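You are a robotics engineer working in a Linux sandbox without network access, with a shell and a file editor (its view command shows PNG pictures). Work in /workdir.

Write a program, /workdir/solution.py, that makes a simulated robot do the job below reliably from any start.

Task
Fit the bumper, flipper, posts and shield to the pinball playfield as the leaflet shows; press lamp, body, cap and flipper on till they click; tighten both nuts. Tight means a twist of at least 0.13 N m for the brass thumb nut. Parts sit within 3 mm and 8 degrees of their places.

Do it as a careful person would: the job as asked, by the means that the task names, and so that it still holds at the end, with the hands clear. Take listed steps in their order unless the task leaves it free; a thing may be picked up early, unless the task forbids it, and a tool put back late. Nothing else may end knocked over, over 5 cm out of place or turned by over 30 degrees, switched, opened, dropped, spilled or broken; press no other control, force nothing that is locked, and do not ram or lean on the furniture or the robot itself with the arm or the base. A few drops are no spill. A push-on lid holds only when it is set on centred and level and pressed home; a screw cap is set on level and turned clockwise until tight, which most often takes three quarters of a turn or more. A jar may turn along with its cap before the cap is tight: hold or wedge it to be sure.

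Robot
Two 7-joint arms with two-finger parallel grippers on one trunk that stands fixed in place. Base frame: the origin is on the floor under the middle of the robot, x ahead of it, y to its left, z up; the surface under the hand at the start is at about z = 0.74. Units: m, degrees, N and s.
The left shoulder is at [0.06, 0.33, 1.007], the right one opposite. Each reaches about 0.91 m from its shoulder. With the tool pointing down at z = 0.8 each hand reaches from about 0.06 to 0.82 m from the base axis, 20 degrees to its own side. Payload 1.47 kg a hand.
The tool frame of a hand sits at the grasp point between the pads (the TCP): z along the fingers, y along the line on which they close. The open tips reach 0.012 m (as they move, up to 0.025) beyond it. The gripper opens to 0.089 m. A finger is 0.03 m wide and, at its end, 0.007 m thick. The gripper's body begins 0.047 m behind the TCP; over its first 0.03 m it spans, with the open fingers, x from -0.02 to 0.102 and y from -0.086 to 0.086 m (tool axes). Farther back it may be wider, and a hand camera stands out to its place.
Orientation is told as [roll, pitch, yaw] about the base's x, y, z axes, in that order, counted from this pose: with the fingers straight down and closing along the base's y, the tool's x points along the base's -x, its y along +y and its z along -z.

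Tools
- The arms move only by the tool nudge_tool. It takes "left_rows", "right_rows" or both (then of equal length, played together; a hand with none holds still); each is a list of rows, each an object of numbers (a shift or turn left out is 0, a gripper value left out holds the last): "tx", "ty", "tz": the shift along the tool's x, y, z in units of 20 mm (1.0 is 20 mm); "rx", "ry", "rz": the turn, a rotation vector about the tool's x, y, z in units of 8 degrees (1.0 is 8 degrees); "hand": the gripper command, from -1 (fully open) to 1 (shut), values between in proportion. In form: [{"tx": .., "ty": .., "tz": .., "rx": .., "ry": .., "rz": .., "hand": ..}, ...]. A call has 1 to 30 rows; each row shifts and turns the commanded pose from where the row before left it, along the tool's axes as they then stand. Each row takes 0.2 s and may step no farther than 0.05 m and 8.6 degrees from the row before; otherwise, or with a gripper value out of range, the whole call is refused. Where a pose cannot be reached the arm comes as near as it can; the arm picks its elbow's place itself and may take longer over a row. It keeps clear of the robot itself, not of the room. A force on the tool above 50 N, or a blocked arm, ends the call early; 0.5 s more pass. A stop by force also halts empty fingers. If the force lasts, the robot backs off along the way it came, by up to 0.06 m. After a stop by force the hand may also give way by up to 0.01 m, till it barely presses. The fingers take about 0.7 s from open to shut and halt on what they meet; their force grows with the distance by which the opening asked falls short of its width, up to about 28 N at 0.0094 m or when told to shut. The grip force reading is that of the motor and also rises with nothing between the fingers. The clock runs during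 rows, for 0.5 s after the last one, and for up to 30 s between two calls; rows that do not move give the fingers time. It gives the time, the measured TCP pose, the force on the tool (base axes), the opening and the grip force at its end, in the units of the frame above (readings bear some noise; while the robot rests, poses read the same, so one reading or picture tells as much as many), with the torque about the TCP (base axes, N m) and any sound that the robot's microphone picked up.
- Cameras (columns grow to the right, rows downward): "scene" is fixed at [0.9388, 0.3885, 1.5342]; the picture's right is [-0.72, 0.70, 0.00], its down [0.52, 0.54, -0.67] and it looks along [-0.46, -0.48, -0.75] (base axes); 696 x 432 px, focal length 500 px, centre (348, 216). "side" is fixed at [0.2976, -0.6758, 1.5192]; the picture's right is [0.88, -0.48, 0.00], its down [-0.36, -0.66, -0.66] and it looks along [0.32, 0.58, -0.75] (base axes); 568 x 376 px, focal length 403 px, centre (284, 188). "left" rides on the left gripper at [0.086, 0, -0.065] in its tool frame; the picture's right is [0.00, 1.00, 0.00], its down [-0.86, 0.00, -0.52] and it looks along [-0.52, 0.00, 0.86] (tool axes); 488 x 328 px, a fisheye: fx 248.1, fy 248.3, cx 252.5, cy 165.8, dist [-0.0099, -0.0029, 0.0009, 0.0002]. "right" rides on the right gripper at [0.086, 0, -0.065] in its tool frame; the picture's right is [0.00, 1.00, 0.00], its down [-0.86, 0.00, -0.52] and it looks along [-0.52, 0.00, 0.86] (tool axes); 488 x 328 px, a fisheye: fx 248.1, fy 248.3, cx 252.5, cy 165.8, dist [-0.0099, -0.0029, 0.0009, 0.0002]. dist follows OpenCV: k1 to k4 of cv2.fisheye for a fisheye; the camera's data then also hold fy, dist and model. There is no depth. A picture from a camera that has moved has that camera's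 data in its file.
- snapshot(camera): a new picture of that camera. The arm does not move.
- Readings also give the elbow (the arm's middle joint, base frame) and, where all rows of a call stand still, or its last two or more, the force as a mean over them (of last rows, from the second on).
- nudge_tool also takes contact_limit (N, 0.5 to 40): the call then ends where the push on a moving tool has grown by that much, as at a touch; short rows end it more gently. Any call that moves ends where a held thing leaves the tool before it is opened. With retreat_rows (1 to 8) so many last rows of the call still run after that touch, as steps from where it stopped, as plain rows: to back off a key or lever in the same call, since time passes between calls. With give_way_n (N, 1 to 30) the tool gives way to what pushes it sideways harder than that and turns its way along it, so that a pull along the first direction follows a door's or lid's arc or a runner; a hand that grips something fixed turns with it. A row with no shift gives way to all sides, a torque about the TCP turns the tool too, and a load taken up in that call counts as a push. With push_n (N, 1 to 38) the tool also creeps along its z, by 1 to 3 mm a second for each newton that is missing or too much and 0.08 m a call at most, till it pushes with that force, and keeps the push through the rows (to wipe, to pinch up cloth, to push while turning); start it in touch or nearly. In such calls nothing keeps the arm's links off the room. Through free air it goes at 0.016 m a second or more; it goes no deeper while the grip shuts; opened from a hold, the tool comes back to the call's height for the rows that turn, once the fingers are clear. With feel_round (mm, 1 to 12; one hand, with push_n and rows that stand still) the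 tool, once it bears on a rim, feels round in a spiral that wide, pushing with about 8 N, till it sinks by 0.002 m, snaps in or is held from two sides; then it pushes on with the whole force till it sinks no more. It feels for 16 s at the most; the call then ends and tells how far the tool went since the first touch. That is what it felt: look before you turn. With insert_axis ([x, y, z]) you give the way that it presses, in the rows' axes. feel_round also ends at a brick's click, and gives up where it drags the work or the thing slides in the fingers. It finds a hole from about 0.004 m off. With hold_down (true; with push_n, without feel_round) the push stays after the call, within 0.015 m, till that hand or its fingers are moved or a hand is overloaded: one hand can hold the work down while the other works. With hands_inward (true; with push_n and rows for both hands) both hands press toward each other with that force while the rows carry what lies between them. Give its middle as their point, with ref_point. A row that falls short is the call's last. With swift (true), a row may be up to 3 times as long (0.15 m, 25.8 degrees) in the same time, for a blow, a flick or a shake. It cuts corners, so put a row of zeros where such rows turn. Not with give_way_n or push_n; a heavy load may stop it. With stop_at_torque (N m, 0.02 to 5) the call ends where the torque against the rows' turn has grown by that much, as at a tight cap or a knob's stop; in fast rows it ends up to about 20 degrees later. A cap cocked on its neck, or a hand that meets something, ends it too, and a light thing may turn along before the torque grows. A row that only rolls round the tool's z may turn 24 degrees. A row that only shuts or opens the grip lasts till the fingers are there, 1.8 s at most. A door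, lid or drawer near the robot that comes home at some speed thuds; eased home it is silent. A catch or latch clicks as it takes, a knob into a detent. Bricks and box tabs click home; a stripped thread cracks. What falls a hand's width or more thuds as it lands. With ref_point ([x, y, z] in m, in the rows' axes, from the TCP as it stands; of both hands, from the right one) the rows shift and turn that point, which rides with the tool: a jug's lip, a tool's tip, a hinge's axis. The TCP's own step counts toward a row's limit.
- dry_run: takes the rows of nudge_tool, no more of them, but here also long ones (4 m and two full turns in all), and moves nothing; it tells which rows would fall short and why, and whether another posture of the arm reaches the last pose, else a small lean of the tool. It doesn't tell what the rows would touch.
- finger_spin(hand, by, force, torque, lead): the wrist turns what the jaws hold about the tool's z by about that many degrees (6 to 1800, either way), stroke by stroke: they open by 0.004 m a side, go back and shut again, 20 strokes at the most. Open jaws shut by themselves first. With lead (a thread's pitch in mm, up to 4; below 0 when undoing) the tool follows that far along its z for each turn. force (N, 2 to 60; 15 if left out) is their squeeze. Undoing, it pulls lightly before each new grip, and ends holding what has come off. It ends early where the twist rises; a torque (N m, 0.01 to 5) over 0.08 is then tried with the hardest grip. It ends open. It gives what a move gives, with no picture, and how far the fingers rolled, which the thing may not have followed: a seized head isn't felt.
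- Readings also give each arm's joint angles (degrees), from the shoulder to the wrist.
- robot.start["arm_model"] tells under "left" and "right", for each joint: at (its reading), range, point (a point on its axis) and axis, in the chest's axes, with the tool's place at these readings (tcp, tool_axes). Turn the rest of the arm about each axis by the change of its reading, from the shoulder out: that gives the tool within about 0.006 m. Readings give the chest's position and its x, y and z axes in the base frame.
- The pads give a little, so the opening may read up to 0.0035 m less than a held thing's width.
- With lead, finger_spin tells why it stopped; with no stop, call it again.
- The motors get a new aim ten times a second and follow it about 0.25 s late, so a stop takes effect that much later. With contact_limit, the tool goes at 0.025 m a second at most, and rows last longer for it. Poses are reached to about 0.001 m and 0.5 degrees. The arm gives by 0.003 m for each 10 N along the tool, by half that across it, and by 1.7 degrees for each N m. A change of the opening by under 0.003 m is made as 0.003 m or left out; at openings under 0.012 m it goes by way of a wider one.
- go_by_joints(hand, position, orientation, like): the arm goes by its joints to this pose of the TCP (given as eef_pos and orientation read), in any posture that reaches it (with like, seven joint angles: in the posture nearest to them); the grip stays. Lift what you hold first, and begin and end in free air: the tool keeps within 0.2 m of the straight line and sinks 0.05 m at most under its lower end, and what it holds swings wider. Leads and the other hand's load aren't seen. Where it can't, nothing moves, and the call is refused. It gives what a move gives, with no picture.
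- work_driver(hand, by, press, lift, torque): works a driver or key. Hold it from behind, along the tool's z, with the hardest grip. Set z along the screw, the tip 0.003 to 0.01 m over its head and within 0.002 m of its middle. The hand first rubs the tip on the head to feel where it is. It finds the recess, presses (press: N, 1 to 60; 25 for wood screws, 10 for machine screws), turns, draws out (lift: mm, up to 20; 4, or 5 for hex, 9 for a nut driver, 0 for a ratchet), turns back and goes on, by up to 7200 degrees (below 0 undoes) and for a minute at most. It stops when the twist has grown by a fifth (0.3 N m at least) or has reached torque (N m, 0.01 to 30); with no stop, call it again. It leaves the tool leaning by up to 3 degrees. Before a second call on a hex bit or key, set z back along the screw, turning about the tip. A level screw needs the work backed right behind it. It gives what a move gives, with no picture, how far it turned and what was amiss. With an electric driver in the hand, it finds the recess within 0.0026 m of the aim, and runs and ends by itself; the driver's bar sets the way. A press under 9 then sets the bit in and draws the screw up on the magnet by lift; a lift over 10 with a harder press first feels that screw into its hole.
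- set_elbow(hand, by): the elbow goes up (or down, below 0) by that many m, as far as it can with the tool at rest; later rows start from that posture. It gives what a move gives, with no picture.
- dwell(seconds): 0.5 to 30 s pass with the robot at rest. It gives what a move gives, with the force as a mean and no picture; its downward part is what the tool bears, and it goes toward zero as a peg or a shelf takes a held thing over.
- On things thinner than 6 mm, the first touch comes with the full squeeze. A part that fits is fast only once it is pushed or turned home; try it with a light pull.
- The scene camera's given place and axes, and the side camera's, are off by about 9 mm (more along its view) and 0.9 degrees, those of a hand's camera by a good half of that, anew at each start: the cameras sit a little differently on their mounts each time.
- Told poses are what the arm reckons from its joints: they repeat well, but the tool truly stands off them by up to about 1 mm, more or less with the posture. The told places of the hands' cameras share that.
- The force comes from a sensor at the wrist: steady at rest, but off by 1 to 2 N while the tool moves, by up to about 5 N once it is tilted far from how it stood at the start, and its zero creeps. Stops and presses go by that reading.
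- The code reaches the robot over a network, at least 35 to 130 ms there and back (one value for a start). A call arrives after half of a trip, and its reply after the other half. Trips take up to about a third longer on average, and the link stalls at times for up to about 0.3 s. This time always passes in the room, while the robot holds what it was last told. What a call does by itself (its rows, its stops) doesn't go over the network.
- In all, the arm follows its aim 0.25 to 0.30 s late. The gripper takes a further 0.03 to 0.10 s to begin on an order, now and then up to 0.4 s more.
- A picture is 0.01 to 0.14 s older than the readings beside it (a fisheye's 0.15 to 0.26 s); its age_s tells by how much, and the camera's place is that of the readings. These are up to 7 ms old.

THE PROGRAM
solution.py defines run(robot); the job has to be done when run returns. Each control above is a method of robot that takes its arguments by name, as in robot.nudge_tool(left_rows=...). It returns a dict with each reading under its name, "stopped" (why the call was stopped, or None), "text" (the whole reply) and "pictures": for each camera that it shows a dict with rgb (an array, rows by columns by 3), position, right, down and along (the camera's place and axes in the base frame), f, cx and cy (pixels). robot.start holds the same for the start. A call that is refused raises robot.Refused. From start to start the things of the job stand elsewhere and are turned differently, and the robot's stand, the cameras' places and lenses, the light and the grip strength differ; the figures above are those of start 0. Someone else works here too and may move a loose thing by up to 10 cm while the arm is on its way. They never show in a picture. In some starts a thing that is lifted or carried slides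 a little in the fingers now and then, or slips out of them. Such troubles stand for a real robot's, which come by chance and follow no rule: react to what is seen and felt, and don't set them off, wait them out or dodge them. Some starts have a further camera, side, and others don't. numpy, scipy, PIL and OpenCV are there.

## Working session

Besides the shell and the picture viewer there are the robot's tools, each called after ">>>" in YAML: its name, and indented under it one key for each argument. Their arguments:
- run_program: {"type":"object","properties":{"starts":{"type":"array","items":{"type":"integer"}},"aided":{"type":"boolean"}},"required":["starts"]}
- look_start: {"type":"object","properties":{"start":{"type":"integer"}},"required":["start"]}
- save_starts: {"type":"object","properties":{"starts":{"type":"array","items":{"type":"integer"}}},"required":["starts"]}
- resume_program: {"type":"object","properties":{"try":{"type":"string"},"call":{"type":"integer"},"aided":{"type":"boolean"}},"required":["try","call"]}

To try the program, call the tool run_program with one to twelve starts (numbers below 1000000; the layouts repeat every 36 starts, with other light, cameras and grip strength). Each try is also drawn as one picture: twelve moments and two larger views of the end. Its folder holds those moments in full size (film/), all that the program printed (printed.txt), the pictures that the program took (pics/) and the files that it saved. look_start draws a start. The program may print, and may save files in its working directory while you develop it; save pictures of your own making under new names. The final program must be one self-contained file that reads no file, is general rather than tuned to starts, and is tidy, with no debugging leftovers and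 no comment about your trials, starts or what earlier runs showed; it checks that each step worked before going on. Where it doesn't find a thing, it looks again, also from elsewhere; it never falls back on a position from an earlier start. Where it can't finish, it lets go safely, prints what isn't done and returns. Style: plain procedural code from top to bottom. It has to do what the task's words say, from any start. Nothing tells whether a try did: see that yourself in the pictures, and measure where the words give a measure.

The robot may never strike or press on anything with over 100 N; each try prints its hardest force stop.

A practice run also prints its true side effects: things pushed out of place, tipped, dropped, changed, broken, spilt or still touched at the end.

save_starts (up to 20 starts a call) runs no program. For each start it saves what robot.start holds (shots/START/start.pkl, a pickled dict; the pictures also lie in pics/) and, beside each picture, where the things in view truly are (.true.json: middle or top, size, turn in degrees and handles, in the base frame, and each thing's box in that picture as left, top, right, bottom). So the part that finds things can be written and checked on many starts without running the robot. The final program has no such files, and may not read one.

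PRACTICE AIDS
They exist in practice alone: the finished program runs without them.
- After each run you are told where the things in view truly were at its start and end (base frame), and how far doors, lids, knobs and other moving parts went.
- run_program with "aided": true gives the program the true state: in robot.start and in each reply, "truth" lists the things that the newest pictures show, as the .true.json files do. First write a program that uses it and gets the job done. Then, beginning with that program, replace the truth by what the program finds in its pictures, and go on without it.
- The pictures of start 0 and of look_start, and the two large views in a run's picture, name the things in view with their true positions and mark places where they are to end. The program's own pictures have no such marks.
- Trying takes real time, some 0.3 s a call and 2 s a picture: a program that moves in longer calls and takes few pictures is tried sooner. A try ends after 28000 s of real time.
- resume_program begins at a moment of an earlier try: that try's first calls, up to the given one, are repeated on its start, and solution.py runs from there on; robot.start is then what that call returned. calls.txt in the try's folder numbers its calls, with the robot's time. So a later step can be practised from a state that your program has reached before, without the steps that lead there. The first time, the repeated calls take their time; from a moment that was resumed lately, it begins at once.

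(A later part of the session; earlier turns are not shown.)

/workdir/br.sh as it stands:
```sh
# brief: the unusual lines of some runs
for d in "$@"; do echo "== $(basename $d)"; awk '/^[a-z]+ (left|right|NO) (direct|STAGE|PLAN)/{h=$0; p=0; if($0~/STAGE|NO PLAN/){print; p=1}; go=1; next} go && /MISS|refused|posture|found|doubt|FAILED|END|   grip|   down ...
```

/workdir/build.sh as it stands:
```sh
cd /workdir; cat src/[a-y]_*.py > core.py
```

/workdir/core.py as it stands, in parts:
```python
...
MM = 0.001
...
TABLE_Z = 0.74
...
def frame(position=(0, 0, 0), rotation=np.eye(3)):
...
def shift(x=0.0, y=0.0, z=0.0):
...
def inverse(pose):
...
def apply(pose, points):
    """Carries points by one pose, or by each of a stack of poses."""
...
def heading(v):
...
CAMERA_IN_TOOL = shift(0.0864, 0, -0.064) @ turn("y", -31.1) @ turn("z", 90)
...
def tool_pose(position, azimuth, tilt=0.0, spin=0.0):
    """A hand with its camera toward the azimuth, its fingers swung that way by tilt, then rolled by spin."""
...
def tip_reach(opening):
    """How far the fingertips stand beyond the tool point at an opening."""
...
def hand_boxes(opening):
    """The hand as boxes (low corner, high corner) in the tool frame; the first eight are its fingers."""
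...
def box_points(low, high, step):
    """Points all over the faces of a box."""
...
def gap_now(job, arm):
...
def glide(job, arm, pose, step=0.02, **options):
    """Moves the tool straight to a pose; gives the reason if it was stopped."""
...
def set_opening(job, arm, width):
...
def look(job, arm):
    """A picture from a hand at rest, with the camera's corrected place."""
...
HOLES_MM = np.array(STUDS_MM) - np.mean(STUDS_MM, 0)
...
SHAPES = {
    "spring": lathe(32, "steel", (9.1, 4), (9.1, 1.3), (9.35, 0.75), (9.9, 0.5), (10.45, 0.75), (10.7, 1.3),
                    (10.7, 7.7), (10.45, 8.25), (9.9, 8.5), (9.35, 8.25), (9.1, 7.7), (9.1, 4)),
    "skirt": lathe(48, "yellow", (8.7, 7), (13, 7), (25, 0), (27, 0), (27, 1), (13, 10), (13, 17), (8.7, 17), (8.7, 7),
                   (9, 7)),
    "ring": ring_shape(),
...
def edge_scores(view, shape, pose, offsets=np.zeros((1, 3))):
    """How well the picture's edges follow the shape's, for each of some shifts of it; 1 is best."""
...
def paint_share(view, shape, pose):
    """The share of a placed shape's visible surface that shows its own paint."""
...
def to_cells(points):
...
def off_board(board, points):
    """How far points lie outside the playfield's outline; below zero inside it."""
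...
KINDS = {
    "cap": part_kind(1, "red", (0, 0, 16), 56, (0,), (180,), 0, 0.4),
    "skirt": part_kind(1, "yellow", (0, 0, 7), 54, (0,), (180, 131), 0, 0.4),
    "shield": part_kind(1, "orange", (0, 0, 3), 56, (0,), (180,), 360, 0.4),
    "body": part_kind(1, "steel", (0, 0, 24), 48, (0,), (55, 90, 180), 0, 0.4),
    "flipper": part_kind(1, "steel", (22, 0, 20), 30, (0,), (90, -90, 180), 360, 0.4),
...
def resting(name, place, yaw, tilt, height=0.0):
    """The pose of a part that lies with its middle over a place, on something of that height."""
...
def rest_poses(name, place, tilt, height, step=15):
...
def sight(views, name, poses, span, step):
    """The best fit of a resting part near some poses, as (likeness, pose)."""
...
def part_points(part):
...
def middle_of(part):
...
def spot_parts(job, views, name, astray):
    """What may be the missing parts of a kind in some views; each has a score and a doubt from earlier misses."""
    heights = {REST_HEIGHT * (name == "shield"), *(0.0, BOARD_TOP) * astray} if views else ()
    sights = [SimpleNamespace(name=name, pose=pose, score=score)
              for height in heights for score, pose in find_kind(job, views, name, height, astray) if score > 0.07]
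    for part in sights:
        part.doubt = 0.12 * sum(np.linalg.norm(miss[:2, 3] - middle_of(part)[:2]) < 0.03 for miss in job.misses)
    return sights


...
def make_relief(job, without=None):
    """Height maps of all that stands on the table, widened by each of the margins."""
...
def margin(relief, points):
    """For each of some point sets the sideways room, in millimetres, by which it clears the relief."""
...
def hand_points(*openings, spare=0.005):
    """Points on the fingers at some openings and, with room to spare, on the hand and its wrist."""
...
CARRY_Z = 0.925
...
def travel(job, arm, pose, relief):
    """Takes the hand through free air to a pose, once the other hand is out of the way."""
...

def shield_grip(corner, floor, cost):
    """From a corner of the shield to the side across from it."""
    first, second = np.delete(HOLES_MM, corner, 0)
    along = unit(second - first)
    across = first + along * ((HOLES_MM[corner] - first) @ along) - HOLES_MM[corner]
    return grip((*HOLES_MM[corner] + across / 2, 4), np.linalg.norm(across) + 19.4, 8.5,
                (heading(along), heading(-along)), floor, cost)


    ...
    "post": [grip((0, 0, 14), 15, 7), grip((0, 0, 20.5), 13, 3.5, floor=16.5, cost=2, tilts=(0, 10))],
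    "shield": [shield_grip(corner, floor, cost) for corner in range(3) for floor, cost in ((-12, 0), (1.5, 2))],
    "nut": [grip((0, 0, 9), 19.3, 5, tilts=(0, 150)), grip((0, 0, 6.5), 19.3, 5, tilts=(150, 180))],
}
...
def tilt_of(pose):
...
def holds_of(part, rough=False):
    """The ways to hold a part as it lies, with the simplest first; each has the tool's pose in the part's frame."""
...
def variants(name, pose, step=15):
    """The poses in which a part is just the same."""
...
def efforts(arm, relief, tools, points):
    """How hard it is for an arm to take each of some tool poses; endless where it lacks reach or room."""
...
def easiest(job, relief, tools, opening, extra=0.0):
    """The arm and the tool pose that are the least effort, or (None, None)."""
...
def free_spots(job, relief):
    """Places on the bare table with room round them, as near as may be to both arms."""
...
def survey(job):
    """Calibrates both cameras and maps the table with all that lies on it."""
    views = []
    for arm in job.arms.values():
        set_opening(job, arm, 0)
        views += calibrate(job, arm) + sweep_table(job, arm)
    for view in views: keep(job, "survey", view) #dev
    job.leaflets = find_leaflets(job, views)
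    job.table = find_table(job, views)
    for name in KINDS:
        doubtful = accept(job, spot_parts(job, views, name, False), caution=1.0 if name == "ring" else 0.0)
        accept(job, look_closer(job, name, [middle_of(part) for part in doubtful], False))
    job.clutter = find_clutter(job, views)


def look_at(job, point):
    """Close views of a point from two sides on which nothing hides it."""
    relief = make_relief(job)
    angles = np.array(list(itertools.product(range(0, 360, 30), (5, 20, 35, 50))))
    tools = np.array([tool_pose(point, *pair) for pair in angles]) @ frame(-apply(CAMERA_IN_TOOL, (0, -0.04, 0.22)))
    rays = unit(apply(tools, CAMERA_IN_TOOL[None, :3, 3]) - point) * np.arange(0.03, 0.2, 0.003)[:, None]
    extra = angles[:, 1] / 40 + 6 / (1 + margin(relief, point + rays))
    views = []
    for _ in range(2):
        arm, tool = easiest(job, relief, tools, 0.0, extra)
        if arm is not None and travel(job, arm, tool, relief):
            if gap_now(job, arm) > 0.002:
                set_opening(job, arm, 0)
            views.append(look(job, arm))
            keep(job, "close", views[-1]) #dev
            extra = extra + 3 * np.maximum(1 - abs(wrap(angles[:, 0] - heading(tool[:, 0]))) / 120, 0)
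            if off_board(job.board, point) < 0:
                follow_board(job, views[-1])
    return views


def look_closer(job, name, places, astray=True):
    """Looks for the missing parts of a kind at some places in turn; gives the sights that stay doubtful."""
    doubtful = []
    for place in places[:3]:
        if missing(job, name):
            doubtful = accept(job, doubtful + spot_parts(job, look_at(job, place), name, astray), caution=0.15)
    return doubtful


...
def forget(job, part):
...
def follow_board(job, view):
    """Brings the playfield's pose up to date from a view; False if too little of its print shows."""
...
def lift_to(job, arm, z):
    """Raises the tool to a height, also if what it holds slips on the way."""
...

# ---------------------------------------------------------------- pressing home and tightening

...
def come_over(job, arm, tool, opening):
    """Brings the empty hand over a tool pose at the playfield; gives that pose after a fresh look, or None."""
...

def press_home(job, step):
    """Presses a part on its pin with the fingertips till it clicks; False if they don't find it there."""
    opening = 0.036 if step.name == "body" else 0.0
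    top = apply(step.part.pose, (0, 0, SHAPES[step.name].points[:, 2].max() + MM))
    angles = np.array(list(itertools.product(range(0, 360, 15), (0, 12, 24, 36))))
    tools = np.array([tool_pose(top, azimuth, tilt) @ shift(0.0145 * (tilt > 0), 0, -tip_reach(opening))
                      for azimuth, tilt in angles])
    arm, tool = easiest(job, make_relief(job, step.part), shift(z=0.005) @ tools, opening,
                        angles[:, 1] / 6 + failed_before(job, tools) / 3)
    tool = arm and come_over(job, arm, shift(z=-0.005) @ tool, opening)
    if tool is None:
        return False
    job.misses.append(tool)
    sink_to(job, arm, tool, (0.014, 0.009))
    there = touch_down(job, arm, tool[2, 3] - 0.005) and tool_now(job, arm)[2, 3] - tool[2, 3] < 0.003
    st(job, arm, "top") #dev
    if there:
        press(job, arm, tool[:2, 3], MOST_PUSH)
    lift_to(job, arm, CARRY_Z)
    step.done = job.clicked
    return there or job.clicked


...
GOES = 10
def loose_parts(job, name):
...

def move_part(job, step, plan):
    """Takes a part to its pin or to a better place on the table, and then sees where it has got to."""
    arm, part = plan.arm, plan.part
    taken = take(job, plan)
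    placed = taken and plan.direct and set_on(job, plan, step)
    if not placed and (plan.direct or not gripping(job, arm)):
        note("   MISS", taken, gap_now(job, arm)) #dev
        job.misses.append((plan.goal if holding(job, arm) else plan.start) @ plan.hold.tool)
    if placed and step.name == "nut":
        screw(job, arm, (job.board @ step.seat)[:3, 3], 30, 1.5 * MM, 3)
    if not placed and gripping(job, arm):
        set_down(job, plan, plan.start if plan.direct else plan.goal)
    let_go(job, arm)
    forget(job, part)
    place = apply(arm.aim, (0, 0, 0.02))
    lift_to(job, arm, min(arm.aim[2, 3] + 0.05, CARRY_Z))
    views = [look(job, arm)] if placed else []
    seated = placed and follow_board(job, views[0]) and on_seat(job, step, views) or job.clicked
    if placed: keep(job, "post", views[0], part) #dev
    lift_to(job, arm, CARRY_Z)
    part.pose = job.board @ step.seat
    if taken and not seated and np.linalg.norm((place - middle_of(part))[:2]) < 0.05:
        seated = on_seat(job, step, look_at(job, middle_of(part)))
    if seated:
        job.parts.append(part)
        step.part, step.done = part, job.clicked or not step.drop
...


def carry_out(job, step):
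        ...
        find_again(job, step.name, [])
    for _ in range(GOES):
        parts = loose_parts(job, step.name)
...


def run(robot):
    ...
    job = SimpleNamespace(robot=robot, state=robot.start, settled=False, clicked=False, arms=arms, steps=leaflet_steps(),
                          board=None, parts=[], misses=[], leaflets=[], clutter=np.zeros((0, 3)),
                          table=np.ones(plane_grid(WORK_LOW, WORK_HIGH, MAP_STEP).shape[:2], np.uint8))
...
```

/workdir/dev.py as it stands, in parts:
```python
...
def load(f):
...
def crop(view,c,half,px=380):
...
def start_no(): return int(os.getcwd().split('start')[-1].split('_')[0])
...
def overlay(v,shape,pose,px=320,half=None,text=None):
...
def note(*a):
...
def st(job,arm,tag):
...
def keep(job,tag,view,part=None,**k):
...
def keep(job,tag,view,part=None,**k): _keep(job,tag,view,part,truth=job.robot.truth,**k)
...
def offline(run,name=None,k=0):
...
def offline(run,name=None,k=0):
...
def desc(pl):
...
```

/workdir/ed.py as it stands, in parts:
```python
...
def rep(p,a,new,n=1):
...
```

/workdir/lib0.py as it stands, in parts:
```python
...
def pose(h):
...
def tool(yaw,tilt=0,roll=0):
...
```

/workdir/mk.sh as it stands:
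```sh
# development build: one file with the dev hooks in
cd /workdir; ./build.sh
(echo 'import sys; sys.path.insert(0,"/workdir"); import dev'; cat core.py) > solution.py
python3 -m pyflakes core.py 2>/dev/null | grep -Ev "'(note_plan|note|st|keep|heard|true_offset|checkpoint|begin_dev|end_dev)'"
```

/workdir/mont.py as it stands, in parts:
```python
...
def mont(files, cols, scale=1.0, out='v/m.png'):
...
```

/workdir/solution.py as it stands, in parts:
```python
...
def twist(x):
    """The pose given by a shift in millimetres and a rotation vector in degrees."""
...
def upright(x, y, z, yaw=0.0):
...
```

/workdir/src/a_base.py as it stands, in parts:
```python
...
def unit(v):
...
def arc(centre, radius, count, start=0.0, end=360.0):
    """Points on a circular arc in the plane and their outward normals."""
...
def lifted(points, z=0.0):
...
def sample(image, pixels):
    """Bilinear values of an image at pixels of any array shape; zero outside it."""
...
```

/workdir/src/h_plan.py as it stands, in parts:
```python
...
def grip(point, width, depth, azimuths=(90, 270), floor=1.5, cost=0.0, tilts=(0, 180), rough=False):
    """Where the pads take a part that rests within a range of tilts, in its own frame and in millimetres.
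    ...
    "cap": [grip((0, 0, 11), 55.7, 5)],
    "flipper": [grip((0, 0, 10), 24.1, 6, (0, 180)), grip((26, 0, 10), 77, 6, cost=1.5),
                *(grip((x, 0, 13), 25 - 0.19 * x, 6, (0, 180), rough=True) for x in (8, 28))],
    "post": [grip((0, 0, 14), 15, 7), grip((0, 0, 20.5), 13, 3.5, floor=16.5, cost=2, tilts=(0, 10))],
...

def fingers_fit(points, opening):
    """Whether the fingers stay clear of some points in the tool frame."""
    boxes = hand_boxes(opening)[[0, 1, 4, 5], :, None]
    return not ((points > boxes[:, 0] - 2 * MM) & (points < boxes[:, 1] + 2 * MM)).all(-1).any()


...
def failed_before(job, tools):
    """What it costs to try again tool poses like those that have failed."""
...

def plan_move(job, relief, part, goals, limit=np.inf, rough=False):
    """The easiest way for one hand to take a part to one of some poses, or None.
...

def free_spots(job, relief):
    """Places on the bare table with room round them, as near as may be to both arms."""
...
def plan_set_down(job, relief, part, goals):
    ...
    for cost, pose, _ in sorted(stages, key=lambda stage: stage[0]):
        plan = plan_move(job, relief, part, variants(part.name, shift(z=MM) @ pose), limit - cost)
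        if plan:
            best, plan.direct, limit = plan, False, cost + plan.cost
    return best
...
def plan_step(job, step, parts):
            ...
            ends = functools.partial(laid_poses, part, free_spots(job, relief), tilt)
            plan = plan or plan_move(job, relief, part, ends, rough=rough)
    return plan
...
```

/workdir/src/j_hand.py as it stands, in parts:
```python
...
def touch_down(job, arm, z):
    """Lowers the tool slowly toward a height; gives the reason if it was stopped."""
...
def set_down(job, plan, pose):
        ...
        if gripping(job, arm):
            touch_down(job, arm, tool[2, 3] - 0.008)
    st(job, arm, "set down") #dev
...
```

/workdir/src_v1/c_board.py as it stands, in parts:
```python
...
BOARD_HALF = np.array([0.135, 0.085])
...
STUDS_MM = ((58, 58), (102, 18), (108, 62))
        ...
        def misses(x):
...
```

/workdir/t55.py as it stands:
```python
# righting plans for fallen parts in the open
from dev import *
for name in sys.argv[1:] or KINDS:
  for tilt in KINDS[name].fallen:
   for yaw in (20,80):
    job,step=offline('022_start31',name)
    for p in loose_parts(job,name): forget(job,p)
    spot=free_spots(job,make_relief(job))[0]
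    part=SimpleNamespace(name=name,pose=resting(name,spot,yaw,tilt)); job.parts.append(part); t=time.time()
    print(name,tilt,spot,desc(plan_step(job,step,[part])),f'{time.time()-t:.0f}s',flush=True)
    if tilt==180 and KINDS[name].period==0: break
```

```bash
cd /workdir && N=25 sh br.sh runs/022_start2* runs/022_start30 runs/022_start31 runs/022_start34 runs/022_start35 runs/022_start15 | grep -v "^ top.* T$" | grep -Ev "^(body|flipper) (left|right) direct"
```

```text
== 022_start23
ring NO PLAN t 284.6 n 145
 doubt ring 0.29 [0.674 -0.072 0.808] 36
 doubt ring 0.22 [0.823 0.164 0.764] 58
 found ring 0.37 [0.672 -0.065 0.816] 2 true [245.7 -96.8 -39.6] tilt 57
ring right direct c1.2 w74/88 az-15 t-0 > az-8 t2 tilt 2>0 t 353.1 n 168
 MISS False 0.0883
 doubt ring 0.3 [0.825 0.168 0.764] 59
 doubt ring 0.32 [0.666 -0.047 0.808] 36
 doubt ring 0.23 [0.703 -0.023 0.816] 1
 doubt ring 0.21 [0.821 0.164 0.764] 58
 doubt ring 0.3 [0.823 0.165 0.764] 57
 doubt ring 0.37 [0.666 -0.049 0.798] 57
 doubt ring 0.22 [0.702 -0.023 0.816] 1
 doubt ring 0.19 [0.691 -0.031 0.808] 36
 doubt ring 0.24 [0.822 0.169 0.764] 57
 doubt ring 0.22 [0.702 -0.023 0.816] 1
 doubt ring 0.24 [0.822 0.169 0.764] 57
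 doubt ring 0.24 [0.89 0.157 0.774] 36
 found ring 0.3 [0.825 0.168 0.764] 59 true [1.2 0.5 -1.7] tilt 57
ring left STAGE rough c1.5 w5/19 az5 t20 > az-55 t20 tilt 59>59 t 643.0 n 250
 doubt ring 0.31 [0.418 -0.302 0.764] 58
 doubt ring 0.21 [0.613 -0.133 0.816] 1
 found ring 0.43 [0.418 -0.302 0.764] 57 true [-0.1 0.2 -0.] tilt 57
lamp left STAGE c5.0 w13/27 az-8 t0 > az-45 t0 tilt 90>90 t 820.2 n 313
 grip [-421.4 39.6 -28.2] F [-0.4 -1.5 0.] op 0.0
== 022_start26
lamp left STAGE c6.7 w13/27 az-36 t36 > az-0 t36 tilt 90>90 t 267.3 n 153
 found lamp 0.45 [0.469 -0.283 0.746] 90 true [-0.1 -0.3 -0.7] tilt 90
lamp left direct c5.4 w13/27 az11 t64 > az-144 t-26 tilt 90>0 t 317.9 n 180
 !! 271 ['stopped in row 7 (left hand): the held thing left the tool
cap left direct c2.9 w56/70 az-15 t10 > az-39 t10 tilt 0>0 t 445.6 n 272
nut right direct c1.7 w19/33 az15 t-0 > az6 t0 tilt 0>0 t 661.5 n 431
 strokes right 240 0 0.0333
 tight 0.3 turns 5.88
nut right direct c1.8 w19/33 az-15 t-0 > az-9 t-0 tilt 0>0 t 831.5 n 526
 !! 535 ['stopped in row 4 (right hand): the held thing left the tool
 MISS False 0.0
 found nut 0.71 [0.512 -0.41 0.75] 0 true [-0.1 -1.7 -0.5] tilt 180
nut right direct c1.8 w19/33 az15 t0 > az-9 t-0 tilt 0>0 t 853.8 n 543
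 strokes right 192 0 0.0333
 tight 0.3 turns 6.03
END clock 1048.2 real 1631 cpu 96
== 022_start27
skirt right direct c2.1 w26/40 az30 t-0 > az24 t-0 tilt 0>0 t 195.2 n 104
 grip [-59.4 -163. -34.3] F [-0.1 -0.5 0.1] op 0.0
 MISS False 0.0
 found skirt 0.88 [0.488 -0.158 0.747] 0 true [-0.3 0.5 -0.6] tilt 0
nut right direct c1.7 w19/33 az0 t-0 > az9 t-0 tilt 0>0 t 613.8 n 395
 strokes right 240 0 0.0333
 tight 0.3 turns 5.90
nut right direct c1.7 w19/33 az-15 t-0 > az9 t0 tilt 0>0 t 789.8 n 490
 strokes right 192 0 0.0333
 tight 0.3 turns 6.03
END clock 970.0 real 1500 cpu 78
== 022_start28
lamp left direct c5.8 w13/27 az-95 t64 > az94 t-26 tilt 90>0 t 248.6 n 151
 feel [-68.6 19. 26.3] F [0.5 -0.3 1.4] op 0.0127 
nut right direct c2.1 w19/33 az-0 t10 > az19 t10 tilt 0>0 t 601.7 n 402
 strokes right 144 10 0.0333
 tight 0.3 turns 5.92
nut right direct c3.5 w19/33 az-30 t20 > az4 t20 tilt 0>0 t 831.7 n 535
 strokes right 96 20 0.0333
 tight 0.3 turns 6.03
END clock 1169.2 real 1997 cpu 89
== 022_start29
lamp left direct c6.0 w13/27 az85 t0 > az85 t90 tilt 90>0 t 254.0 n 148
nut left direct c1.7 w19/33 az-30 t0 > az-20 t0 tilt 0>0 t 582.7 n 386
 strokes left 240 0 0.0333
 tight 0.3 turns 5.89
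nut left direct c3.0 w19/33 az-15 t20 > az-5 t20 tilt 0>0 t 743.1 n 478
 strokes left 192 0 0.0333
 tight 0.3 turns 6.03
END clock 929.7 real 1525 cpu 93
== 022_start30
lamp left direct c6.4 w13/27 az-174 t0 > az-90 t90 tilt 90>0 t 244.7 n 152
cap left direct c1.4 w56/70 az-30 t0 > az-15 t0 tilt 0>0 t 363.0 n 245
nut right direct c2.1 w19/33 az15 t0 > az30 t0 tilt 0>0 t 575.5 n 408
 feel [101. 15.1 32.5] F [-1.8 -5.7 5.9] op 0.0192 
 strokes right 240 0 0.0333
 tight 0.3 turns 5.87
nut right direct c1.8 w19/33 az15 t0 > az-1 t0 tilt 0>0 t 760.2 n 503
 strokes right 192 0 0.0333
 tight 0.3 turns 6.03
END clock 929.0 real 1567 cpu 85
== 022_start31
ring left STAGE rough c1.9 w5/19 az-89 t10 > az-29 t10 tilt 57>57 t 218.3 n 127
 found ring 0.46 [0.715 0.11 0.764] 56 true [0.6 -0.6 1.3] tilt 57
 !! 250 ['stopped in row 5 (left hand): the held thing left the tool
cap left direct c1.5 w56/70 az75 t-0 > az13 t-0 tilt 0>0 t 419.8 n 251
nut left direct c1.7 w19/33 az-30 t-0 > az-2 t-0 tilt 0>0 t 646.9 n 425
 strokes left 240 0 0.0333
 tight 0.3 turns 5.90
nut left direct c3.0 w19/33 az-0 t10 > az-77 t10 tilt 0>0 t 806.2 n 512
 strokes left 192 0 0.0333
 tight 0.3 turns 6.03
END clock 984.0 real 1563 cpu 123
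== 022_start34
lamp left direct c5.7 w13/27 az6 t0 > az-97 t90 tilt 90>0 t 254.4 n 151
nut left direct c1.7 w19/33 az-30 t0 > az-22 t0 tilt 0>0 t 546.2 n 370
 strokes left 240 0 0.0333
 tight 0.3 turns 5.90
nut left direct c1.7 w19/33 az-30 t0 > az-7 t0 tilt 0>0 t 714.2 n 459
 strokes left 192 0 0.0333
 tight 0.3 turns 6.03
END clock 890.2 real 1430 cpu 74
== 022_start35
nut right direct c1.7 w19/33 az15 t0 > az18 t0 tilt 0>0 t 553.7 n 355
 strokes right 240 0 0.0333
 tight 0.3 turns 5.90
nut right direct c2.3 w19/33 az-0 t10 > az-12 t10 tilt 0>0 t 717.5 n 449
 strokes right 96 10 0.0333
 tight 0.3 turns 6.03
END clock 992.1 real 1640 cpu 81
== 022_start15
ring left direct c3.8 w74/88 az43 t-29 > az-2 t28 tilt 57>0 t 222.8 n 122
 feel [-72.5 20. -15.9] F [-0.8 -0.6 1.] op 0.0741 
lamp left direct c6.1 w13/27 az-134 t0 > az-107 t90 tilt 90>0 t 261.7 n 151
post right direct c2.2 w15/29 az15 t10 > az28 t10 tilt 0>0 t 500.4 n 326
 MISS False 0.0297
 found post 0.62 [0.858 -0.2 0.755] 0 true [-0.5 0.4 -0.] tilt 0
post right direct c2.2 w15/29 az0 t10 > az28 t10 tilt 0>0 t 515.2 n 339
 !! 349 ['heard: thud', 'stopped (right hand): the held thing left the tool
 MISS True 0.0
 found post 0.66 [0.75 -0.169 0.755] 0 true [0.2 -1.1 0.] tilt 0
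nut right direct c1.7 w19/33 az15 t-0 > az28 t-0 tilt 0>0 t 634.6 n 421
 strokes right 240 0 0.0333
 tight 0.3 turns 5.91
nut right direct c5.7 w19/33 az0 t36 > az73 t36 tilt 0>0 t 798.4 n 511
 strokes right 192 0 0.0333
 tight 0.3 turns 6.03
END clock 992.1 real 1590 cpu 87
```

```bash
cd /workdir; ls runs/022_start26 | grep -v pkl | head; grep -n "nut" runs/022_start26/log.txt | head -20; sed -n '/n 543/,$p' runs/022_start26/log.txt | grep -v stroke | cut -c1-150; ls runs/022_start26/*.pkl | tail -12
```

```text
calls.txt
film
film.png
job_079.pk
job_106.pk
job_130.pk
job_153.pk
job_225.pk
job_272.pk
job_316.pk
12:   found nut 0.7 [ 0.48  -0.404  0.75 ] 0 
13:   found nut 0.68 [ 0.527 -0.191  0.75 ] 0 
164:nut right direct c1.7 w19/33 az15 t-0 > az6 t0 tilt 0>0 t 661.5 n 431
190:nut right direct c1.8 w19/33 az-15 t-0 > az-9 t-0 tilt 0>0 t 831.5 n 526
194:   found nut 0.71 [ 0.512 -0.41   0.75 ] 0 true [-0.1 -1.7 -0.5] tilt 180
195:nut right direct c1.8 w19/33 az15 t0 > az-9 t-0 tilt 0>0 t 853.8 n 543
nut right direct c1.8 w19/33 az15 t0 > az-9 t-0 tilt 0>0 t 853.8 n 543
   resight 0.69 [ 0.3  1.6 -0.  -0.  -0.   0. ]
   board 298 0.99 [ 0.1  0.3  0.  -0.1  0.  -0.2]
   inhand 0.36 [-0.3 -0.2 -1.7  0.  -0.1  0. ] true [-0.9 -0.8 -0.3] tilt 180
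   touch [108.3  62.2  33.8] F [-0.2 -0.2  1. ] op 0.02 ['touch']
   board 166 0.99 [ 0.3  0.3  0.2 -0.   0.  -0. ]
   seated 0.65 true [0.6 0.8 3.7] tilt 180
   board 152 0.89 [-0.4 -0.1 -0.4  0.   0.  -0.1]
   !! 635 ['stopped in row 7 (right hand): the torque grew by the amount asked; the commanded pose is now the measured one']
   !! 641 ['stopped in row 9 (right hand): the torque grew by the amount asked; the commanded pose is now the measured one']
   !! 651 ['stopped in row 13 (right hand): the torque grew by the amount asked; the commanded pose is now the measured on']
   tight 0.3 turns 6.03
END [] clock 1048.2 real 1631 cpu 96
runs/022_start26/058_shield_hov.pkl
runs/022_start26/059_shield_hov.pkl
runs/022_start26/060_shield_post.pkl
runs/022_start26/061_nut_pre.pkl
runs/022_start26/062_nut_hov.pkl
runs/022_start26/063_nut_post.pkl
runs/022_start26/064_nut_pre.pkl
runs/022_start26/065__close.pkl
runs/022_start26/066__close.pkl
runs/022_start26/067_nut_pre.pkl
runs/022_start26/068_nut_hov.pkl
runs/022_start26/069_nut_post.pkl
```

```bash
cd /workdir && N=70 sh br.sh runs/022_start23 | tail -n +25
```

```text
lamp left STAGE c5.0 w13/27 az-8 t0 > az-45 t0 tilt 90>90 t 820.2 n 313
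 grip [-421.4 39.6 -28.2] F [-0.4 -1.5 0.] op 0.0
 MISS False 0.0
 found lamp 0.64 [0.79 0.32 0.746] 90 true [1.6 -0.3 -0.7] tilt 90
lamp left STAGE c6.2 w13/27 az-8 t20 > az-135 t20 tilt 90>90 t 853.4 n 331
 found lamp 0.51 [0.436 -0.056 0.746] 90 true [-0.5 -0.3 -0.7] tilt 90
lamp left direct c5.4 w13/27 az46 t64 > az82 t-26 tilt 90>0 t 897.3 n 355
 top [-72.6 20.8 50.9] F [-0.5 0.3 0.1] op 0.0 T
cap right direct c1.3 w56/70 az45 t0 > az22 t-0 tilt 0>0 t 996.6 n 429
 top [-72.1 20.2 66.2] F [-0.1 0.2 0.4] op 0.0 T
flipper right direct c1.6 w24/38 az24 t-0 > az-68 t-0 tilt 0>0 t 1048.8 n 472
 top [88.5 -33.6 24.7] F [-0.1 0.2 0.3] op 0.0 T
nut right direct c1.7 w19/33 az-15 t-0 > az7 t-0 tilt 0>0 t 1231.2 n 606
 strokes right 240 0 0.0333
 tight 0.3 turns 5.89
nut right direct c1.8 w19/33 az75 t0 > az-8 t0 tilt 0>0 t 1393.8 n 705
 strokes right 192 0 0.0333
 tight 0.3 turns 6.03
END clock 1566.1 real 2344 cpu 622
```

```bash
cd /workdir && cat > t56.py <<'E'
from dev import *
name,tilt=sys.argv[1],float(sys.argv[2])
job,step=offline('022_start31',name)
for p in loose_parts(job,name): forget(job,p)
relief=make_relief(job); spots=free_spots(job,relief); print(spots)
part=SimpleNamespace(name=name,pose=resting(name,spots[0],80,tilt))
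ends=np.concatenate([variants(name,shift(z=MM)@resting(name,s,0,0)) for s in spots])
for hold in holds_of(part):
  if hold.opening-hold.width>0.01: continue
  arm=job.arms['left']; P=hand_points(hold.width,hold.opening); t=part.pose@hold.tool; e=ends@hold.tool
  print(f"az{heading(t[:,0]):.0f} t{np.degrees(np.arcsin(t[2,0])):.0f} z{t[2,3]:.3f}",efforts(arm,relief,t[None],P),f"{180-tilt_of(e[0]):.0f} low {(apply(e[0],P)[:,2].min()-0.74)*1e3:.1f}",efforts(arm,relief,e,P).min().round(1))
E
python3 t56.py post 90 | awk '$(NF-1)>-15'
```

```text
[array([0.552, 0.107]), array([0.396, 0.302]), array([0.798, 0.158])]
az170 t64 z0.766 [inf] 26 low -1.4 inf
az170 t57 z0.768 [inf] 33 low -3.4 inf
az-10 t-36 z0.771 [inf] 54 low -7.7 inf
az-10 t-28 z0.771 [0.258] 61 low -8.6 inf
az-10 t-20 z0.770 [0.247] 70 low -9.8 inf
```

```bash
cd /workdir && cat > t57.py <<'E'
from dev import *
vs=[load(f'runs/022_start26/{n}.pkl') for n in ('065__close','066__close','067_nut_pre')]
ims=[]
for v in vs: print(v.pose[:3,3]-(0.512,-0.41,0.74))
for sub in (vs[:2],vs[2:]):
  for tilt in (0,180):
    s,p=sight(sub,'nut',rest_poses('nut',np.array((0.512,-0.41)),tilt,0.0),0.013,0.0014)
    print(tilt,round(s,2),[(round(float(edge_scores(v,SHAPES['nut'],p)[0]),2),round(float(paint_share(v,SHAPES['nut'],p)),2)) for v in sub],p[:3,3])
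    ims+=[overlay(v,SHAPES['nut'],p,240,text=tilt) for v in sub]
v=load('runs/022_start26/061_nut_pre.pkl'); ims.append(crop(v,v.part[:3,3]+(0,0,0.006),0.0155,240)[0])
v=vs[2]; ims.append(crop(v,v.part[:3,3]+(0,0,0.006),0.0155,240)[0])
mont(ims,4)
E
python3 t57.py
```

```text
[0.024 0.004 0.233]
[-0.063 -0.042  0.232]
[0.079 0.019 0.136]
0 0.71 [(0.65, 0.97), (0.8, 0.98)] [ 0.512 -0.41   0.74 ]
180 0.55 [(0.5, 0.98), (0.62, 0.97)] [ 0.511 -0.411  0.753]
0 0.71 [(0.72, 0.98)] [ 0.514 -0.41   0.74 ]
180 0.58 [(0.59, 0.99)] [ 0.511 -0.411  0.753]
```

View /workdir/v/m.png

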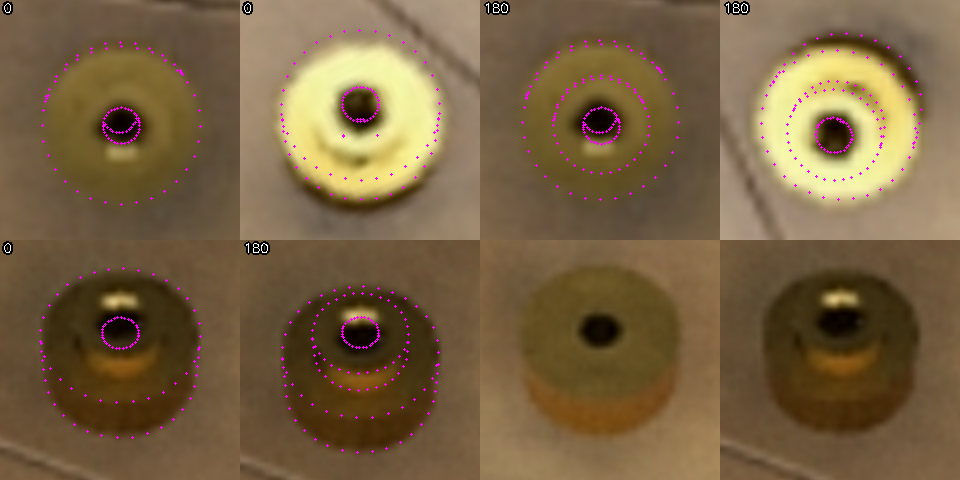

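```bash
cd /workdir && cat ed.py && cat > e1.py <<'E'
from ed import *
import re
p='src/h_plan.py'; s=open(p).read()
a=s.index('def plan_move('); b=s.index('def free_spots(')
s=s[:a]+'''def plan_move(job, relief, part, goals, limit=np.inf, direct=True, rough=False):
    """The easiest way for one hand to take a part to one of some poses, on its pin or else on the table; or None.

    The goals may be a function of the hold. With a nut the hand must be free to go round a little at the pin.
    Where the hand would meet the table first, the part is let go just above it.
    """
    best = None
    spread = 5 if part.name == "nut" and direct else 1
    starts = variants(part.name, part.pose, 5 if rough else 15) if abs(part.pose[2, 2]) > 0.99 else part.pose[None]
    for hold, arm in itertools.product(holds_of(part, rough), job.arms.values()):
        if hold.cost + 0.5 > limit:
            break
        points = hand_points(hold.width, hold.opening, spare=0.001 if rough else 0.005)
        first = hold.cost + efforts(arm, relief, starts @ hold.tool, points) + failed_before(job, starts @ hold.tool)
        if min(first) + 0.25 >= limit or rough and not fingers_fit(part, hold):
            continue
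        ends = np.array(goals(hold) if callable(goals) else goals)
        gaps = np.clip(TABLE_Z + 1.5 * MM - apply(ends @ hold.tool, points)[..., 2].min(1), 0, 0 if direct else 0.025)
        ends[:, 2, 3] += gaps
        second = maximum_filter1d(efforts(arm, relief, ends @ hold.tool, points), spread, mode="wrap")
        second += failed_before(job, ends @ hold.tool) + gaps / 0.003
        if min(first) + min(second) < limit:
            limit = min(first) + min(second)
            best = SimpleNamespace(arm=arm, part=part, hold=hold, start=starts[first.argmin()], relief=relief,
                                   goal=ends[second.argmin()], gap=gaps[second.argmin()], cost=limit, direct=direct)
    return best


'''+s[b:]
s=s.replace('''def fingers_fit(points, opening):
    """Whether the fingers stay clear of some points in the tool frame."""
    boxes = hand_boxes(opening)[[0, 1, 4, 5], :, None]
''','''def fingers_fit(part, hold):
    """Whether the open fingers stay clear of the part that they are to hold."""
    points = apply(inverse(hold.tool), SHAPES[part.name].points)
    boxes = hand_boxes(hold.opening)[[0, 1, 4, 5], :, None]
''')
s=s.replace('''shift(z=MM) @ pose), limit - cost)
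        if plan:
            best, plan.direct, limit = plan, False, cost + plan.cost''','''shift(z=MM) @ pose), limit - cost, direct=False)
        if plan:
            best, limit = plan, cost + plan.cost''')
s=s.replace("plan_move(job, relief, part, ends, rough=rough)","plan_move(job, relief, part, ends, direct=False, rough=rough)")
s=s.replace('grip((0, 0, 10), 24.1, 6, (0, 180)), grip((26','grip((0, 0, 10), 24.1, 6, (0, 180), tilts=(0, 30)), grip((26')
s=s.replace("for x in (8, 28))]","for x in (0, 8, 28))]")
open(p,'w').write(s)
p='src/j_hand.py'; s=open(p).read()
s=s.replace("touch_down(job, arm, tool[2, 3] - 0.008)","touch_down(job, arm, tool[2, 3] - (0.002 if plan.gap else 0.008))")
open(p,'w').write(s)
E
python3 e1.py; sh mk.sh; python3 t55.py; python3 t41.py 022_start33:shield
```

```text
def sub(p,a,b,new):
    "replaces from the text a up to (not including) b; b None = to the end"
    p='/workdir/src/'+p+'.py'; s=open(p).read(); assert s.count(a)==1,(a,s.count(a)); i=s.index(a); j=len(s) if b is None else s.index(b,i+len(a))
    open(p,'w').write(s[:i]+new+s[j:])
def rep(p,a,new,n=1):
    p='/workdir/src/'+p+'.py'; s=open(p).read(); assert s.count(a)==n,(a,s.count(a)); open(p,'w').write(s.replace(a,new))
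cap 180 [0.48  0.197] left STAGE c13.8 w56/70 az-85 t-36 > az50 t76 tilt 180>68 1s
skirt 180 [0.48  0.197] left STAGE c10.1 w54/68 az-85 t-36 > az50 t76 tilt 180>68 2s
skirt 131 [0.48  0.197] left STAGE c5.2 w54/68 az-70 t-28 > az-100 t34 tilt 131>68 0s
skirt 131 [0.48  0.197] left STAGE c4.9 w54/68 az-10 t-36 > az20 t27 tilt 131>68 0s
shield 180 [0.552 0.107] NO PLAN 0s
shield 180 [0.552 0.107] NO PLAN 0s
body 55 [0.48  0.197] left STAGE c2.4 w48/62 az-70 t-36 > az-15 t19 tilt 55>0 0s
body 55 [0.48  0.197] left STAGE c2.1 w48/62 az-10 t-36 > az-15 t19 tilt 55>0 0s
body 90 [0.48  0.197] left STAGE c4.1 w48/62 az110 t57 > az-15 t-33 tilt 90>0 1s
body 90 [0.48  0.197] left STAGE c3.9 w48/62 az-10 t-36 > az60 t54 tilt 90>0 1s
body 180 [0.48  0.197] right STAGE c8.6 w48/62 az-10 t57 > az170 t-33 tilt 180>90 1s
flipper 90 [0.54  0.122] left STAGE c7.8 w77/88 az-70 t-28 > az90 t61 tilt 90>0 8s
flipper 90 [0.54  0.122] left STAGE c7.5 w77/88 az-10 t-28 > az90 t61 tilt 90>0 6s
flipper -90 [0.54  0.122] left STAGE c9.4 w77/88 az-70 t57 > az0 t-33 tilt 90>0 10s
flipper -90 [0.54  0.122] right STAGE c7.7 w77/88 az170 t-28 > az-45 t61 tilt 90>0 8s
flipper 180 [0.54  0.122] left STAGE c10.2 w77/88 az-70 t-28 > az80 t61 tilt 180>90 1s
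flipper 180 [0.54  0.122] left STAGE c9.8 w77/88 az-10 t-28 > az80 t61 tilt 180>90 1s
post 90 [0.552 0.107] right STAGE c6.0 w15/29 az110 t64 > az120 t-26 tilt 90>0 2s
post 90 [0.552 0.107] left STAGE c8.0 w15/29 az-10 t-28 > az90 t61 tilt 90>0 2s
post 180 [0.552 0.107] left STAGE c10.0 w15/29 az95 t64 > az-10 t-26 tilt 180>90 2s
nut 90 [0.552 0.107] right STAGE c6.8 w19/33 az110 t64 > az120 t-26 tilt 90>0 3s
nut 90 [0.552 0.107] left STAGE c7.6 w19/33 az-10 t-28 > az90 t61 tilt 90>0 2s
nut 180 [0.552 0.107] left STAGE c9.6 w19/33 az95 t64 > az-10 t-26 tilt 180>90 1s
ring 180 [0.48  0.197] left STAGE c14.6 w71/85 az-70 t-36 > az50 t76 tilt 180>68 1s
ring 180 [0.48  0.197] left STAGE c13.9 w71/85 az-10 t-36 > az50 t76 tilt 180>68 2s
spring 90 [0.48  0.197] left STAGE c9.5 w21/35 az-70 t-28 > az60 t61 tilt 90>0 3s
spring 90 [0.48  0.197] left STAGE c9.0 w21/35 az-10 t-36 > az60 t54 tilt 90>0 3s
022_start33:shield NONE 18s
```

```bash
cd /workdir && grep -n "STUDS_MM =\|BUMPER_MM =\|SHAFT_MM =\|BOARD_HALF =\|BOARD_TOP =\|PATCH_HALF =\|WORK_LOW" src/a_base.py src/c_board.py; sed -n 1,157p src/a_base.py | grep -n "^def " | tr '\n' ' '; cat > e2.py <<'E'
from ed import *
sub('h_plan','def shield_grip(','GRIPS =','''def shield_grip(corner, height, **options):
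    """From a corner of the shield to the side across from it."""
    first, second = np.delete(HOLES_MM, corner, 0)
    along = unit(second - first)
    across = first + along * ((HOLES_MM[corner] - first) @ along) - HOLES_MM[corner]
    return grip((*HOLES_MM[corner] + across / 2, height), np.linalg.norm(across) + 19.4, 8.5,
                (heading(along), heading(-along)), **options)


''')
sub('h_plan','    "shield": [shield_grip','    "nut": [grip','''    "shield": [spot for corner in range(3) for spot in (
        shield_grip(corner, 4, floor=-12, tilts=(0, 90)), shield_grip(corner, 4, cost=2, tilts=(0, 90)),
        shield_grip(corner, -1, tilts=(90, 180)))],
''')
sub('i_look','def look_at(','def look_closer','''def look_at(job, point):
    """Close slanting views of a point from two sides on which nothing hides it."""
    relief = make_relief(job)
    angles = np.array(list(itertools.product(range(0, 360, 30), (-12, 3, 20, 35, 50))))
    tools = np.array([tool_pose(point, *pair) for pair in angles]) @ frame(-apply(CAMERA_IN_TOOL, (0, -0.04, 0.22)))
    rays = unit(apply(tools, CAMERA_IN_TOOL[None, :3, 3]) - point)
    room = margin(relief, point + rays * np.arange(0.03, 0.2, 0.003)[:, None])
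    extra = angles[:, 1] / 40 + 6 * rays[:, 0, 2] + 8 / (1 + room)
    views = []
    for _ in range(2):
        arm, tool = easiest(job, relief, tools, 0.0, extra)
        if arm is not None and travel(job, arm, tool, relief):
            if gap_now(job, arm) > 0.002:
                set_opening(job, arm, 0)
            views.append(look(job, arm))
            keep(job, "close", views[-1]) #dev
            extra = extra - 4 * np.minimum(np.linalg.norm(rays[:, 0] - unit(views[-1].pose[:3, 3] - point), axis=1), 0.9)
            if off_board(job.board, point) < 0:
                follow_board(job, views[-1])
    return views


''')
rep('f_find','''each has a score and a doubt from earlier misses."""''','''each has a score and a doubt.

    The doubt comes from earlier misses there, and from the playfield's print, whose lines may look like a part's.
    """''')
rep('f_find','''< 0.03 for miss in job.misses)
''','''< 0.03 for miss in job.misses)
        part.doubt += 0.15 * (off_board(job.board, middle_of(part)) < 0)
''')
rep('j_hand','''def press_home(job, step):''','''def make_room(job, part):
    """Slides the playfield, held by its two long studs, a little toward the robot or away from a part beside it."""
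    others = [part_points(other) for name in KINDS for other in loose_parts(job, name)]
    others = np.vstack([job.clutter] + others)
    corners = box_points((*-BOARD_HALF, 0), (*BOARD_HALF, 0), 1)
    moves = [shift(*job.home + way - job.board[:2, 3]) for way in arc((0, 0), 0.038, 16)[0] if way[0] < 0.005]
    moves = [move for move in moves if off_board(move @ job.board, others).min() > 0.003
             and sample(job.table, to_cells(apply(move @ job.board, corners))).all()]
    move = max(moves, key=lambda move: off_board(move @ job.board, middle_of(part)) - 0.3 * move[0, 3], default=np.eye(4))
    studs = apply(job.board, lifted(np.array(STUDS_MM[1:]), 29) * MM)
    angles = np.array(list(itertools.product(heading(studs[1] - studs[0]) + np.array((90, 270)), (0, 10, 20, 30, 40))))
    opening = 0.075
    tools = np.array([tool_pose(studs.mean(0), azimuth, tilt) @ shift(0.012 * (tilt > 0), 0, -tip_reach(0.045))
                      for azimuth, tilt in angles])
    arm, tool = easiest(job, make_relief(job), shift(z=0.002) @ tools, opening, angles[:, 1] / 10)
    tool = come_over(job, arm, tool, opening) if arm and np.linalg.norm(move[:3, 3]) > 0.01 else None
    if tool is not None:
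        if not glide(job, arm, tool, 0.004, contact_limit=5):
            set_opening(job, arm, 0)
            glide(job, arm, move @ tool, 0.003, contact_limit=15)
            st(job, arm, "slid") #dev
            job.board = frame((arm.aim - tool)[:3, 3] * (1, 1, 0)) @ job.board
            set_opening(job, arm, opening)
        lift_to(job, arm, CARRY_Z)
        follow_board(job, look(job, arm))


def press_home(job, step):''')
rep('j_hand','pressing home and tightening','working on the playfield with the empty hand')
rep('k_run','    for _ in range(GOES):','    for go in range(GOES):')
rep('k_run','''                move_part(job, step, plan)
''','''                move_part(job, step, plan)
            elif go:
                make_room(job, parts[0])
''')
rep('i_look','''    job.leaflets = find_leaflets''','''    job.home = job.board[:2, 3]
    job.leaflets = find_leaflets''')
rep('k_run','board=None,','board=None, home=None,')
E
python3 e2.py; sh mk.sh; ls runs/022_start33/*.pk | head -14 | tr '\n' ' '; python3 t55.py shield
```

```text
src/c_board.py:5:BOARD_TOP = 0.034
src/c_board.py:6:BOARD_HALF = np.array([0.135, 0.085])
src/c_board.py:8:BUMPER_MM = (-72, 20)
src/c_board.py:10:STUDS_MM = ((58, 58), (102, 18), (108, 62))
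src/c_board.py:12:WORK_LOW, WORK_HIGH = np.array([0.15, -0.7]), np.array([1.1, 1.1])
src/c_board.py:13:PATCH_HALF = 0.6
25:def unit(v): 30:def frame(position=(0, 0, 0), rotation=np.eye(3)): 37:def shift(x=0.0, y=0.0, z=0.0): 41:def turn(axis, degrees): 45:def twist(x): 50:def untwist(pose): 54:def inverse(pose): 58:def apply(pose, points): 64:def heading(v): 68:def wrap(degrees): 72:def upright(x, y, z, yaw=0.0): 76:def arc(centre, radius, count, start=0.0, end=360.0): 83:def rounded_outline(centres, radii, step): 105:def lifted(points, z=0.0): 111:def make_view(picture): 121:def to_pixels(view, local): 134:def project(view, points): 138:def sample(image, pixels): 147:def plane_grid(low, high, step, z=0.0): 153:def flatten(view, grid, blur=0.0): runs/022_start33/job_079.pk runs/022_start33/job_100.pk runs/022_start33/job_1118.pk runs/022_start33/job_121.pk runs/022_start33/job_146.pk runs/022_start33/job_199.pk runs/022_start33/job_241.pk runs/022_start33/job_266.pk runs/022_start33/job_317.pk runs/022_start33/job_338.pk runs/022_start33/job_359.pk runs/022_start33/job_380.pk runs/022_start33/job_460.pk runs/022_start33/mid_1085.pk shield 180 [0.552 0.107] left STAGE c9.4 w63/77 az25 t-36 > az85 t76 tilt 180>68 1s
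shield 180 [0.552 0.107] left STAGE c14.8 w56/70 az-142 t64 > az-52 t-48 tilt 180>68 1s
```

```bash
cd /workdir && cat >> dev.py <<'E'
def tumble(job,name,angle,G):
    "test: turns a part over and lets it fall"
    if not loose_parts(job,name): return
    part=loose_parts(job,name)[0]; relief=make_relief(job,part); job.misses=[]; job.clicked=False
    spots=free_spots(job,relief); yaw0=np.random.RandomState(job.robot.n).randint(360)
    def ends(hold):
        out=[]
        if name=='flipper' and hold.width<0.05: return [shift(z=5)]
        for way in (1,-1):
            pose=twist((0,0,0,*way*angle*(part.pose@hold.tool)[:3,1]))@part.pose; P=apply(pose,SHAPES[name].points)
            pose=shift(*-P[:,:2].mean(0),-P[:,2].min())@pose
            if tilt_of(pose)>tilt_of(part.pose)+40: out+=[upright(*s,TABLE_Z+0.015,y+yaw0)@pose for s in spots for y in range(0,360,60)]
        return out or [shift(z=5)]
    plan=plan_move(job,relief,part,ends,direct=False)
    note('TUMBLE',name,desc(plan))
    if plan: plan.gap=0.01; G['move_part'](job,next(s for s in job.steps if s.name==name and not s.done),plan)
builtins.tumble=tumble
E
sh mk.sh; cat >> solution.py <<'E'
_carry=carry_out
A=dict(spring=[90],skirt=[120],body=[90],flipper=[90],post=[90],nut=[90])
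B=dict(ring=[100],cap=[120],flipper=[90,90],post=[90,90],nut=[90,90])
C=dict(body=[90,90],shield=[115],cap=[120])
TESTS={1:A,2:B,4:C,5:A,6:B,7:C}
def carry_out(job,step):
    for a in TESTS.get(dev.start_no(),{}).pop(step.name,[]): tumble(job,step.name,a,globals())
    return _carry(job,step)
E
```

```text
(no output)
```

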